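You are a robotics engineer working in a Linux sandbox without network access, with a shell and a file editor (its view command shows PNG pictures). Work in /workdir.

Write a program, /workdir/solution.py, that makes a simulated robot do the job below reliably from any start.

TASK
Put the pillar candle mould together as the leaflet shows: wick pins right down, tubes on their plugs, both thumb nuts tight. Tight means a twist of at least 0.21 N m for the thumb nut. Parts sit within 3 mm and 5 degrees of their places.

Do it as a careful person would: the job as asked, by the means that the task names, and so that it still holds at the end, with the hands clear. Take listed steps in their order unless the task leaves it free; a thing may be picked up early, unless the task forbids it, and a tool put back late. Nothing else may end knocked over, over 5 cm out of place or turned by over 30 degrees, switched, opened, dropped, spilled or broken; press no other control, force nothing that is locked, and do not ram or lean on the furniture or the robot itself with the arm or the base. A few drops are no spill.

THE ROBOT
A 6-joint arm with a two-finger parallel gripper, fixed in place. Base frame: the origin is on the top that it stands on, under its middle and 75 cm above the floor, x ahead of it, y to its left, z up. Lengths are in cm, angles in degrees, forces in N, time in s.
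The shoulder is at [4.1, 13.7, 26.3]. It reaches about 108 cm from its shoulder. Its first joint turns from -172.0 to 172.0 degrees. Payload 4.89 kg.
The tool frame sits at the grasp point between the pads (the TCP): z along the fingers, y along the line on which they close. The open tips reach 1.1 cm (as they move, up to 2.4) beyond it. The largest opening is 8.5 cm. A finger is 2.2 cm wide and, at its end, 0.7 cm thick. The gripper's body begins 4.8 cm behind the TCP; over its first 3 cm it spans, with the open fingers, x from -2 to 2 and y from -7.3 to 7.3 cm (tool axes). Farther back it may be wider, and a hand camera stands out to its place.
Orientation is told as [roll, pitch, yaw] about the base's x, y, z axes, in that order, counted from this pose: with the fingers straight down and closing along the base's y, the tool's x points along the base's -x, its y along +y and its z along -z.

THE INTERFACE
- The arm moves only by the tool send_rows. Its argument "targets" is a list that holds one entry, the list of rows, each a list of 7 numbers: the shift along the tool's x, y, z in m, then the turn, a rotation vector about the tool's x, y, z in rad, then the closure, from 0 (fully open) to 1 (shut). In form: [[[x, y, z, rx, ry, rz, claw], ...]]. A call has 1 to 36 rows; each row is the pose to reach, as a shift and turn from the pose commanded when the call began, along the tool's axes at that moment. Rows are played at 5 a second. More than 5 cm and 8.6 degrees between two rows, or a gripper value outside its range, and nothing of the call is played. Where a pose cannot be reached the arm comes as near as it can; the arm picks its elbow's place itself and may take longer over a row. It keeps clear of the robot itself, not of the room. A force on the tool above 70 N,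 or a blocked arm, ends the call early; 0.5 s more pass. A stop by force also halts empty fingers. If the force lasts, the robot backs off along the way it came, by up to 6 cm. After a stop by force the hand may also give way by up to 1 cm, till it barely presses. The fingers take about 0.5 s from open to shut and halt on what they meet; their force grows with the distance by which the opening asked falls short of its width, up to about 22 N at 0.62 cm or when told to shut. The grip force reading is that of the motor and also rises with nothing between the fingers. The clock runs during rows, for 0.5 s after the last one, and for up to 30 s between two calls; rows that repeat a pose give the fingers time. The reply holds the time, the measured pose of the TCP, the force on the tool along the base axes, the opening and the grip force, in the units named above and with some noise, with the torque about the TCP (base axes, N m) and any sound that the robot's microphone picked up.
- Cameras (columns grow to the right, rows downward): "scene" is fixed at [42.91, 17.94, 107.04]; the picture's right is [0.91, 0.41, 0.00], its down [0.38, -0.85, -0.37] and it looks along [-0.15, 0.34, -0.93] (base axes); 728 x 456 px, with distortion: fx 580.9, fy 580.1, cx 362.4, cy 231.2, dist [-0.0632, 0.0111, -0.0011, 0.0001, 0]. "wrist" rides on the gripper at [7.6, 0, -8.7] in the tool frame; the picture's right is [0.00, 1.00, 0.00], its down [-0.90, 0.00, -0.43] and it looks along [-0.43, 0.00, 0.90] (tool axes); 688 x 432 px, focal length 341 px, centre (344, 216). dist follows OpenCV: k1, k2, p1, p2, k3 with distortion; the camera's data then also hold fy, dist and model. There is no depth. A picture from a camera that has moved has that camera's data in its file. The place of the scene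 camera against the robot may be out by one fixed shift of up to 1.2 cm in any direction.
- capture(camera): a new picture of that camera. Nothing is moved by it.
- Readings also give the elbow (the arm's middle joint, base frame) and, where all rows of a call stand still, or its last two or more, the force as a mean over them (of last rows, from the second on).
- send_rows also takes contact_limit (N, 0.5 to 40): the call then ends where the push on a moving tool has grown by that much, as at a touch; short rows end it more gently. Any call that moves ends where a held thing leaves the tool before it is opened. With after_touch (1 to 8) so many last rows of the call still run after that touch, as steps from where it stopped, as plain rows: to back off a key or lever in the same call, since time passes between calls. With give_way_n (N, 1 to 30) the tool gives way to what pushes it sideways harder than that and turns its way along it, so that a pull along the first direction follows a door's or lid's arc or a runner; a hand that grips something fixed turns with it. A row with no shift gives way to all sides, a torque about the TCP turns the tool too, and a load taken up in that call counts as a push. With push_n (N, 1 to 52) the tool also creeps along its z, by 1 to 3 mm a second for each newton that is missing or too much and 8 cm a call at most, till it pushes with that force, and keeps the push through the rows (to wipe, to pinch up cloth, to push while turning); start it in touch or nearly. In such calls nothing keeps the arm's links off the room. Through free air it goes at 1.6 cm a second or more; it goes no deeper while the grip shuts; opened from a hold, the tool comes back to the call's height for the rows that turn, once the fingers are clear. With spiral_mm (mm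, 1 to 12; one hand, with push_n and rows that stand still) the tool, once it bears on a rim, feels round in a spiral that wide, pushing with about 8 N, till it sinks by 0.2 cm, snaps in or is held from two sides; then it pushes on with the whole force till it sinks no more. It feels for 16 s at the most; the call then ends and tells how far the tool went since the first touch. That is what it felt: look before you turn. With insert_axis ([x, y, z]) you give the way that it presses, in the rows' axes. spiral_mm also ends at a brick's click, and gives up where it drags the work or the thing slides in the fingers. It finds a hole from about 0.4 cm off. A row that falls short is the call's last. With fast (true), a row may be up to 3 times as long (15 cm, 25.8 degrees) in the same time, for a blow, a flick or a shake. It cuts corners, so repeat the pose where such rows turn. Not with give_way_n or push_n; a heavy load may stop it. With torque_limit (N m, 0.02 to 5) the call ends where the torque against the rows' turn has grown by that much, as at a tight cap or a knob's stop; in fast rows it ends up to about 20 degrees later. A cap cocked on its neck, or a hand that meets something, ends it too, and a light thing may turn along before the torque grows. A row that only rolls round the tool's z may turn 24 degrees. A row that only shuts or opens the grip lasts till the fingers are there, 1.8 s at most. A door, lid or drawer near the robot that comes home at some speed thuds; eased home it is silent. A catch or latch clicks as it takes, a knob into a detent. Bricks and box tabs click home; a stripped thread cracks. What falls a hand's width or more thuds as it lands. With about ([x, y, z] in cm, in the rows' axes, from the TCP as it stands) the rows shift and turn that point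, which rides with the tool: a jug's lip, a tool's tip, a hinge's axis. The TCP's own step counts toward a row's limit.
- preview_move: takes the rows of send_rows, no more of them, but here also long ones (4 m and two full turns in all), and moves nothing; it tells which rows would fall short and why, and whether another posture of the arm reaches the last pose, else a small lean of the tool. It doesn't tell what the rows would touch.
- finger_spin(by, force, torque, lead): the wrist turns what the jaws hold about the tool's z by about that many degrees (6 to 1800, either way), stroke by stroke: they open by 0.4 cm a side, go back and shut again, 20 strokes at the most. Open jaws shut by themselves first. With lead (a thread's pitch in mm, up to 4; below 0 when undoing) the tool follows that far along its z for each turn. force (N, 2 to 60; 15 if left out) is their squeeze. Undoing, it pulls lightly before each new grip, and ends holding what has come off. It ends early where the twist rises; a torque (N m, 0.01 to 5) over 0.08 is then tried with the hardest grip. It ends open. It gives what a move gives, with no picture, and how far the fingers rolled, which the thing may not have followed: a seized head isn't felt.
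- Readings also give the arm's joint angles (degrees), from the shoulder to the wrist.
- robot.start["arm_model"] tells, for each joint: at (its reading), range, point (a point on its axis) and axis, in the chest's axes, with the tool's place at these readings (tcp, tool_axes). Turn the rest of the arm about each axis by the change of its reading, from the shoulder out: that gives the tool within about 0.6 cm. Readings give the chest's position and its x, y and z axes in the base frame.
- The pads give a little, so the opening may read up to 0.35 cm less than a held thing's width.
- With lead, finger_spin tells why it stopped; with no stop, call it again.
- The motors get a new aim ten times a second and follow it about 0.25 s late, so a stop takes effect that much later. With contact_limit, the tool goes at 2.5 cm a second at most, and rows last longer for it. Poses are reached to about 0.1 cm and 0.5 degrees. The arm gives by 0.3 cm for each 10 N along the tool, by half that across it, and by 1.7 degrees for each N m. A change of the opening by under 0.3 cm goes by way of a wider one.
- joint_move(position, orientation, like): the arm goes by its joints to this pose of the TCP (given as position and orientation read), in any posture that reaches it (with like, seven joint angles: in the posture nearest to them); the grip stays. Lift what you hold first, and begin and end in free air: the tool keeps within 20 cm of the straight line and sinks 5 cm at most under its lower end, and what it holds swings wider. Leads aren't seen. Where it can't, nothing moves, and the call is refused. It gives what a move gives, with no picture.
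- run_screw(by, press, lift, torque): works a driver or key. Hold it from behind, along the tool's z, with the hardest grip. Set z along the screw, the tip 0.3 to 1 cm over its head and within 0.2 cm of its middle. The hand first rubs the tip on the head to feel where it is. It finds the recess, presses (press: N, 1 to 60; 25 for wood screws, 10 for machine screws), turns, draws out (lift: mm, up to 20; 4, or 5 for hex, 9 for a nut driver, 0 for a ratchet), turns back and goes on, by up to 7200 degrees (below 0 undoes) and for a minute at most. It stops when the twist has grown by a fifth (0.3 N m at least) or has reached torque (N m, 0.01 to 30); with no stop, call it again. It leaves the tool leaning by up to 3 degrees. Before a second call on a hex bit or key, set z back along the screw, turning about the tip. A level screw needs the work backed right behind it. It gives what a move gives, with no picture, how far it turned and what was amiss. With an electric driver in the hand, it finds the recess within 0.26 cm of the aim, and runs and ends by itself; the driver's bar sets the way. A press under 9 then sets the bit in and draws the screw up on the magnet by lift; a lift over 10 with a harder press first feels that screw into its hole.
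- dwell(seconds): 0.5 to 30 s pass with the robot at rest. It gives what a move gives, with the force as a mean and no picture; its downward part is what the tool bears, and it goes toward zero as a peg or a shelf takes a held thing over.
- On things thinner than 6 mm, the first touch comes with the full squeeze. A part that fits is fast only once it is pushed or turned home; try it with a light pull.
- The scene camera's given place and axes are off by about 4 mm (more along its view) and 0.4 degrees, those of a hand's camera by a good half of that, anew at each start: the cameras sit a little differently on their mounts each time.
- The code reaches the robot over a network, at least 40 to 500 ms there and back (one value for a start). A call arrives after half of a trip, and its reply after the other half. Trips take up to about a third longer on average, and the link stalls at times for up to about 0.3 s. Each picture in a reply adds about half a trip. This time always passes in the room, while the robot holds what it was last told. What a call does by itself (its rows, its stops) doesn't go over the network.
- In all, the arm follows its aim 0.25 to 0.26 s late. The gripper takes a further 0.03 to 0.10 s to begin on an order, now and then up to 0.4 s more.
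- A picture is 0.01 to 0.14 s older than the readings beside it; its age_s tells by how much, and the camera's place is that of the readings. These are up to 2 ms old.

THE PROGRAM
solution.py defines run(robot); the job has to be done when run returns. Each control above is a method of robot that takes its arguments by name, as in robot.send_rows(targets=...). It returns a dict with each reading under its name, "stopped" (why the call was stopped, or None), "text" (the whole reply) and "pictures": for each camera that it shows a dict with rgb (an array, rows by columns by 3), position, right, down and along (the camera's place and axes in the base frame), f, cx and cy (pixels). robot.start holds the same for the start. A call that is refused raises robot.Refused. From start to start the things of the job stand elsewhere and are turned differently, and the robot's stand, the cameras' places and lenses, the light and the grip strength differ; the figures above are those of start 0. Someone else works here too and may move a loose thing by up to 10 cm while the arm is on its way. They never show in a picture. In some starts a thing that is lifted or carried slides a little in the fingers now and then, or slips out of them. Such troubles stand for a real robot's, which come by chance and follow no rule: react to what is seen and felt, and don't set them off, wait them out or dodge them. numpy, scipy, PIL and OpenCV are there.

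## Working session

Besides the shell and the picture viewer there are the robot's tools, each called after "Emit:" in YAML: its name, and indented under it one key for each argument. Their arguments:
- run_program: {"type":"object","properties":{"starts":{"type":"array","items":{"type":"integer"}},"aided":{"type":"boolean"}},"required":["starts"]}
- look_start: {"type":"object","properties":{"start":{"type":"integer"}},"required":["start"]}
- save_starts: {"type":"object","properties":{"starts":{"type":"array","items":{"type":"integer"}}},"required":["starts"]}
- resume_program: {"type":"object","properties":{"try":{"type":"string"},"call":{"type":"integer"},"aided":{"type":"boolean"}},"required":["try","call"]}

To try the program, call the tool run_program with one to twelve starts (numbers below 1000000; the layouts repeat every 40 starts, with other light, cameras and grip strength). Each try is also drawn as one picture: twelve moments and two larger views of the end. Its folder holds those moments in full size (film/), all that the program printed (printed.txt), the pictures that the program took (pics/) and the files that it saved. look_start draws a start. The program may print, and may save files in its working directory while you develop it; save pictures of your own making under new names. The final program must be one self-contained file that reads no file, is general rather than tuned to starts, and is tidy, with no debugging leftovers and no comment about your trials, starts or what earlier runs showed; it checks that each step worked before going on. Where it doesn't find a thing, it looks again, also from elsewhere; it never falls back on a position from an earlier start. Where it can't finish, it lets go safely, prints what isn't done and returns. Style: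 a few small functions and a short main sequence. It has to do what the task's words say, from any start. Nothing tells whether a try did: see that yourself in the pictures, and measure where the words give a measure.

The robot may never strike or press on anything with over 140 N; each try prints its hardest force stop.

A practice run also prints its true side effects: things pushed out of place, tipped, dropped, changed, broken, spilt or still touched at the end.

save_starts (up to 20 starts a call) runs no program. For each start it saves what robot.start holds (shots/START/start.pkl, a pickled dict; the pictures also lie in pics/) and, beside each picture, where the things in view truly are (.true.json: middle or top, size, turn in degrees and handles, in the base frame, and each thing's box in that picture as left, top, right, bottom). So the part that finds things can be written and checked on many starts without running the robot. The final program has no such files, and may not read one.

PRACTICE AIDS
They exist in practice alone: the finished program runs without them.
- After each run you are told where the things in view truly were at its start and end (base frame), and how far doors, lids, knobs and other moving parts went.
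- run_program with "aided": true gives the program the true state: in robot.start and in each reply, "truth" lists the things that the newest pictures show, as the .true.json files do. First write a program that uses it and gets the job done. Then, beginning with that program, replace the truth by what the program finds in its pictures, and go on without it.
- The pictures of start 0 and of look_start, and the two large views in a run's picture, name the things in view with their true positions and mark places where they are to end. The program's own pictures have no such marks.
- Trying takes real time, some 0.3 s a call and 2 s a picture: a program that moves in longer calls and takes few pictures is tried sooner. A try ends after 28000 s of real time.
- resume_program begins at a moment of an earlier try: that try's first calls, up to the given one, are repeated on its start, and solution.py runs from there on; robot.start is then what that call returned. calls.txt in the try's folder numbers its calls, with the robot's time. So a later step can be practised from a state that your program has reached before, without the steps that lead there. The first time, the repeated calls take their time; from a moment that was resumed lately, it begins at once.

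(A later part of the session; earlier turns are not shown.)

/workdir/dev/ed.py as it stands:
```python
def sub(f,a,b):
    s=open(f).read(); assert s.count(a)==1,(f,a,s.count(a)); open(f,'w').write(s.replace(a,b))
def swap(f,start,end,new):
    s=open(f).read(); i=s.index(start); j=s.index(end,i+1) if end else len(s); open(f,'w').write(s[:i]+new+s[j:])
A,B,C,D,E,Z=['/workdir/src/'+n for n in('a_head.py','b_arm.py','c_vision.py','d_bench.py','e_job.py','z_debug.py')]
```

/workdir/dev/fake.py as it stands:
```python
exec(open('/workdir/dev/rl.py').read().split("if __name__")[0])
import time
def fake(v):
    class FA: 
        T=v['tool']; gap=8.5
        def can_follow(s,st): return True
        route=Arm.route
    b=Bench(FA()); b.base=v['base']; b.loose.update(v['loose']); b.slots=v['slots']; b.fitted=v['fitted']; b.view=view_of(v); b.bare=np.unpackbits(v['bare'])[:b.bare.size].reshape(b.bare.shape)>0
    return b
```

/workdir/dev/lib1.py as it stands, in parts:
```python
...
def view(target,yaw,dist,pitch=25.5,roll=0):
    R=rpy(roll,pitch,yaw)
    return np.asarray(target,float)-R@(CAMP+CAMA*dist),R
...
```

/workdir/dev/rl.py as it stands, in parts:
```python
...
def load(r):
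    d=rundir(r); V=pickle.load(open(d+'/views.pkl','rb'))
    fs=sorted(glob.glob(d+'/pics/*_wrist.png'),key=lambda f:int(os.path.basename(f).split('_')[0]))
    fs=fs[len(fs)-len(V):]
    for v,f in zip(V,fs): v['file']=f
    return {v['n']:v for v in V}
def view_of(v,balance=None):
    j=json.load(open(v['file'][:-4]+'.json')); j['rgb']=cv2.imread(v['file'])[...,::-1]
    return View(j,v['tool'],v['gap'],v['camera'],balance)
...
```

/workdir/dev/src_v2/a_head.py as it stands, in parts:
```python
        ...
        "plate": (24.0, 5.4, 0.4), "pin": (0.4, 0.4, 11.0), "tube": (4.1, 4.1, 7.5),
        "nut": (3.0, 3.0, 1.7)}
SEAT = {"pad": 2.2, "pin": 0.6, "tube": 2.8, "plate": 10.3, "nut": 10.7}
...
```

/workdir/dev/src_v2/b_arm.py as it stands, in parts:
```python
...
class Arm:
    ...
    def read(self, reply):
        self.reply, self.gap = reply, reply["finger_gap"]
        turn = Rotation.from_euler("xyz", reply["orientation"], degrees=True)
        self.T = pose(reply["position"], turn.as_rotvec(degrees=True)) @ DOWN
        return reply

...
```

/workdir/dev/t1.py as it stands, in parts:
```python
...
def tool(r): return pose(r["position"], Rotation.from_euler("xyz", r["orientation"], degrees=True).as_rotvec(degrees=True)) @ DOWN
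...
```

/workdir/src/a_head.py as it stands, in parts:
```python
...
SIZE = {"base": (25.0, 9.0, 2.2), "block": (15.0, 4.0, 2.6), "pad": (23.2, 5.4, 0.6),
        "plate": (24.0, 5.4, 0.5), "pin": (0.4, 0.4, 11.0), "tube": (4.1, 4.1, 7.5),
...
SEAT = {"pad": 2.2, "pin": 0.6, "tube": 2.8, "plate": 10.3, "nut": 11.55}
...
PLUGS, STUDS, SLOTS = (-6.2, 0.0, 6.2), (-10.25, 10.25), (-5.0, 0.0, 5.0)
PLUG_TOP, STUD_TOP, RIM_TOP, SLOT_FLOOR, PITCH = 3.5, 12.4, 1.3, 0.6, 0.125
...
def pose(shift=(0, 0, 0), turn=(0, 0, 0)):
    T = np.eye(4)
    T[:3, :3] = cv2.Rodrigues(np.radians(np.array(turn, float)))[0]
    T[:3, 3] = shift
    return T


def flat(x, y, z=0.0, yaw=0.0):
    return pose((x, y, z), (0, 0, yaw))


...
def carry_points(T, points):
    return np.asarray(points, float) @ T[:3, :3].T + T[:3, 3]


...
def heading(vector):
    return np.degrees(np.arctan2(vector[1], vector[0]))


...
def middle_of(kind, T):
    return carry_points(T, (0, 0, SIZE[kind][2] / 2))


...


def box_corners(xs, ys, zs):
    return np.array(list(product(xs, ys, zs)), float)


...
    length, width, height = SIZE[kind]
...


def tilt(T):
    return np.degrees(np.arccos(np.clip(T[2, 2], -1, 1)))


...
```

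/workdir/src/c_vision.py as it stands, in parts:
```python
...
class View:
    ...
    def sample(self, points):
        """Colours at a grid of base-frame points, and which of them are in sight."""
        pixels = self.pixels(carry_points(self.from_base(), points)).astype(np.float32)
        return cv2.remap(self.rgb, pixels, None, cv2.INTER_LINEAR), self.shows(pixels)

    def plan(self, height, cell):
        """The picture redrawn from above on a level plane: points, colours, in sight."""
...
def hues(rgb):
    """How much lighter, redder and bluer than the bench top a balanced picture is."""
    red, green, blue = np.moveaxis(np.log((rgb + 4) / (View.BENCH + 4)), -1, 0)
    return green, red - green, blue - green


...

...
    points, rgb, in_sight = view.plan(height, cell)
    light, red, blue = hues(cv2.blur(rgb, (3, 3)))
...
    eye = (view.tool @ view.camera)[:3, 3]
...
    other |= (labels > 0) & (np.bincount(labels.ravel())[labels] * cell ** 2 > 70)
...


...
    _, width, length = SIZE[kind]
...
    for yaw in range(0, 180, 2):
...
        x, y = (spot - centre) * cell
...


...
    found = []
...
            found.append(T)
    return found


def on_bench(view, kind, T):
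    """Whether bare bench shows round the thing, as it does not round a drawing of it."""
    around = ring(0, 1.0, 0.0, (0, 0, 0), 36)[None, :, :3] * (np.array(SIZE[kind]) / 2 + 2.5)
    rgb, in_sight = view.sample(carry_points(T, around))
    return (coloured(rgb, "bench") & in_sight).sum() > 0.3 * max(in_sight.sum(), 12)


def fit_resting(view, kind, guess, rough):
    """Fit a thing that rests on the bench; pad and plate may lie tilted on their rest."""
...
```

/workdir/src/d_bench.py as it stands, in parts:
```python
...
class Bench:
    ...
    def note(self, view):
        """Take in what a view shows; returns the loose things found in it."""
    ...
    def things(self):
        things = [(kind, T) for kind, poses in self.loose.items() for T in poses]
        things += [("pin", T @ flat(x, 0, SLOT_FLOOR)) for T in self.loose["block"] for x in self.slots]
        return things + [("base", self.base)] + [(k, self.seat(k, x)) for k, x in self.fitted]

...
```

```bash
cd /workdir && python - <<'E'
exec(open('dev/ed.py').read())
swap(C,'def steel_map(','def on_bench(','''def steel_map(view, standing, height, cell):
    """Plans of the small steel-grey patches and of all else but bench (0..1), and their middle."""
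    points, rgb, in_sight = view.plan(height, cell)
    light, red, blue = hues(cv2.blur(rgb, (3, 3)))
    other = (~in_sight | (red > 0.33) | (blue < -0.075) | (light < -1.0)).astype(np.uint8)
    eye = (view.tool @ view.camera)[:3, 3]
    for kind, T in standing:
        rays = carry_points(T, corners_of(kind)) - eye
        shadow = (eye + rays * (height - eye[2]) / np.minimum(rays[:, 2:], -1) - points[0, 0]) / cell
        cv2.fillConvexPoly(other, cv2.convexHull(shadow[:, :2].round().astype(np.int32)), 1)
    labels, _ = ndimage.label(ndimage.binary_opening((red > 0.08) > other, iterations=3))
    other |= (labels > 0) & (np.bincount(labels.ravel())[labels] * cell ** 2 > 70)
    other = ndimage.binary_dilation(other, iterations=2)
    return np.dstack([np.clip(hues(rgb)[1] / 0.14, 0, 1) * ~other, other]), points.mean((0, 1))


def lying(view, kind, standing, cell=0.13):
    """Poses of the tubes or pins that lie on their side among these standing things, best first."""
    _, width, length = SIZE[kind]
    plans, middle = steel_map(view, standing, 0.7 * width, cell)
    size, aside, fits = plans.shape[1::-1], round((width / 2 + 0.35) / cell), []
    centre = (np.array(size) - 1) / 2
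    for yaw in range(0, 180, 2):
        turned = cv2.warpAffine(plans, cv2.getRotationMatrix2D(centre, yaw, 1), size)
        bar = cv2.blur(turned[..., 0], (round(length / cell), round(width / cell)))
        strip = cv2.blur(turned @ np.float32([1, 0.7 if kind == "pin" else 0.2]), (round(length / cell), 3))
        _, match, _, spot = cv2.minMaxLoc(bar - np.maximum(*(np.roll(strip, n, 0) for n in (aside, -aside))))
        x, y = (spot - centre) * cell
        if match > 0.55:
            fits.append((flat(*middle[:2], width / 2, yaw) @ pose((x + length / 2, y, 0), (0, -90, 0)), match))
    return distinct(kind, fits)


def distinct(kind, fits):
    """The poses of these fits, best first, without those that show one thing twice."""
    found = []
    for T, _ in sorted(fits, key=lambda fit: -fit[1]):
        if all(offset(kind, T, other) > max(0.6 * SIZE[kind][0], 0.45 * SIZE[kind][2]) for other in found):
            found.append(T)
    return found


''')
swap(A,'def over_base(','def tilt(T):','''def offset(kind, A, B):
    """How far apart the middles of two such things lie."""
    return norm(middle_of(kind, A) - middle_of(kind, B))


def box_corners(xs, ys, zs):
    return np.array(list(product(xs, ys, zs)), float)


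def corners_of(kind):
    length, width, height = SIZE[kind]
    return box_corners((-length / 2, length / 2), (-width / 2, width / 2), (0, max(height, RIM_TOP)))


''')
sub(C,'''def box_corners(xs, ys, zs):
    return np.array(list(product(xs, ys, zs)), float)


''','')
sub(A,'"nut": (3.0, 3.0, 1.7)}','"nut": (3.0, 3.0, 1.7), "stud": (0.8, 0.8, 12.4)}')
E
cat > dev/t4.py <<'E'
exec(open('/workdir/dev/fake.py').read())
def top(v,k):
    b=fake(v); b.note(b.view)
    st=[(a,T) for a,T in b.things() if tilt(T)<45]+[('stud',b.base@flat(x,0)) for x in STUDS]
    if k=='tube': st=[(a,T) for a,T in st if a!='tube' or any(t['name']=='tube' and t['tilt']<20 and norm(np.array(t['centre'])-middle_of(a,T))<1 for t in v['truth'])]
    return lying(b.view,k,st)
for r,k,ns in (('017_start22','pin',[82,85,92,102]),('017_start20','tube',[154,157,160,181,183,185,187,189,191]),('017_start0','tube',[157,166,169,171,173,175,177,179,181]),('018_start11','tube',None)):
    V=load(r)
    for n in ns or [n for n in V if 270<n<285]:
        v=V[n]; t0=time.time(); f=top(v,k); tr=[t for t in v['truth'] if t['name']==k and t['tilt']>20]
        print(n,*[f"{(middle_of(k,T)-(tr[0]['centre'] if tr else 0))[:2].round(1)}y{(heading(T[:,2])-tr[0]['yaw'])%180-90:.0f}" for T in f[:4]],end=' | ')
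    print()
for r in ('017_start5','017_start7','017_start21','018_start34','018_start36'):
    V=load(r)
    for k in('pin','tube'): print(r,k,[(n,middle_of(k,f[0])[:2].round().tolist()) for n,v in list(V.items())[5:45] if v['by']!='see_in_hand' and (f:=top(v,k))])
E
python dev/t4.py
```

```text
82 [ 0.1 -0.1]y-0 | 85 [-0.   0.1]y-0 | 92 [ 0. -0.]y-0 | 102 | 
154 [ 0.2 -0.2]y1 | 157 [-0.5  0.1]y-1 | 160 [-0.8  0.2]y-1 | 181 [-0.5  0.3]y-1 | 183 | 185 [-0.4  0.1]y1 | 187 | 189 | 191 [-0.6  0.2]y-1 | 
157 | 166 [-0.1 -0.2]y-1 | 169 | 171 | 173 [0.  0.1]y-1 | 175 | 177 [-0.6 -0.8]y1 | 179 | 181 | 
271 [-0.1  0. ]y-3 | 274 [-0.2  0.2]y-1 | 276 | 278 [-0.1  0.4]y-3 | 280 | 282 [-0.2  0.3]y-3 | 284 | 
017_start5 pin []
017_start5 tube []
017_start7 pin []
017_start7 tube [(62, [41.0, -109.0]), (81, [47.0, -70.0])]
017_start21 pin []
017_start21 tube [(12, [16.0, 74.0]), (17, [-6.0, 51.0]), (148, [65.0, 47.0]), (150, [-2.0, 11.0])]
018_start34 pin []
018_start34 tube [(12, [43.0, -63.0])]
018_start36 pin []
018_start36 tube [(107, [47.0, -63.0]), (131, [47.0, -63.0])]
```

```bash
cd /workdir && cat > dev/t5.py <<'E'
exec(open('/workdir/dev/fake.py').read())
R={0:[],1:[]}
for d in sorted(glob.glob('/workdir/runs/01[578]*')):
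    V=load(os.path.basename(d))
    for n,v in list(V.items())[5:60]:
        if v['by']=='see_in_hand' or not v['loose']['block']: continue
        w=view_of(v); T,m=fit_resting(w,'block',v['loose']['block'][0],False)
        if m<0.6: continue
        eye=(w.tool@w.camera)[:3,3]
        for x in SLOTS:
            hole=carry_points(T,(x,0,2.6)); away=hole-eye; ang=heading(away)
            reach=norm(away[:2])*9/max(eye[2]-11.6,1)
            g=np.stack(np.broadcast_arrays(np.linspace(0.5,1.7,10)[:,None],np.linspace(-0.7,0.7,15)[None],0.0),-1)
            rgb,ok=w.sample(carry_points(flat(*hole,ang),g))
            if not ok.all() or reach<1.8: continue
            prof=np.log(rgb[...,0].mean(0)); f=np.median(prof[[0,1,2,-3,-2,-1]])-prof[5:10].min()
            f2=abs(np.median(prof[[0,1,2,-3,-2,-1]])-prof[5:10]).max()
            pres=any(t['name']=='pin' and norm(np.array(t['centre'][:2])-hole[:2])<1 and t['tilt']<20 for t in v['truth'])
            R[int(pres)].append((round(f,2),round(f2,2),d[-9:],n,round(norm(away))))
for k in R:
    a=np.array([r[:2] for r in R[k]]); print(k,len(a),np.percentile(a,[0,1,5,50,95,99,100],axis=0).T)
print([(float(a),c,d,e) for a,b,c,d,e in sorted(R[1])[:6]]);print([(float(a),c,d,e) for a,b,c,d,e in sorted(R[0])[-6:]])
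E
python dev/t5.py
```

```text
0 196 [[-0.13 -0.01 -0.01 -0.    0.01  0.01  0.02]
 [ 0.    0.    0.    0.01  0.02  0.02  0.14]]
1 138 [[-0.03  0.1   0.14  0.24  0.42  0.58  0.65]
 [ 0.07  0.1   0.14  0.24  0.42  0.58  0.65]]
[(-0.029999999329447746, '8_start24', 35, 58), (0.10000000149011612, '17_start0', 80, 24), (0.10999999940395355, '8_start11', 167, 25), (0.11999999731779099, '17_start7', 62, 24), (0.12999999523162842, '15_start0', 59, 25), (0.14000000059604645, '15_start0', 44, 27)]
[(0.009999999776482582, '17_start0', 142, 25), (0.009999999776482582, '17_start1', 62, 23), (0.009999999776482582, '17_start7', 62, 24), (0.009999999776482582, '5_start12', 134, 27), (0.009999999776482582, '8_start36', 84, 23), (0.019999999552965164, '8_start11', 167, 24)]
```

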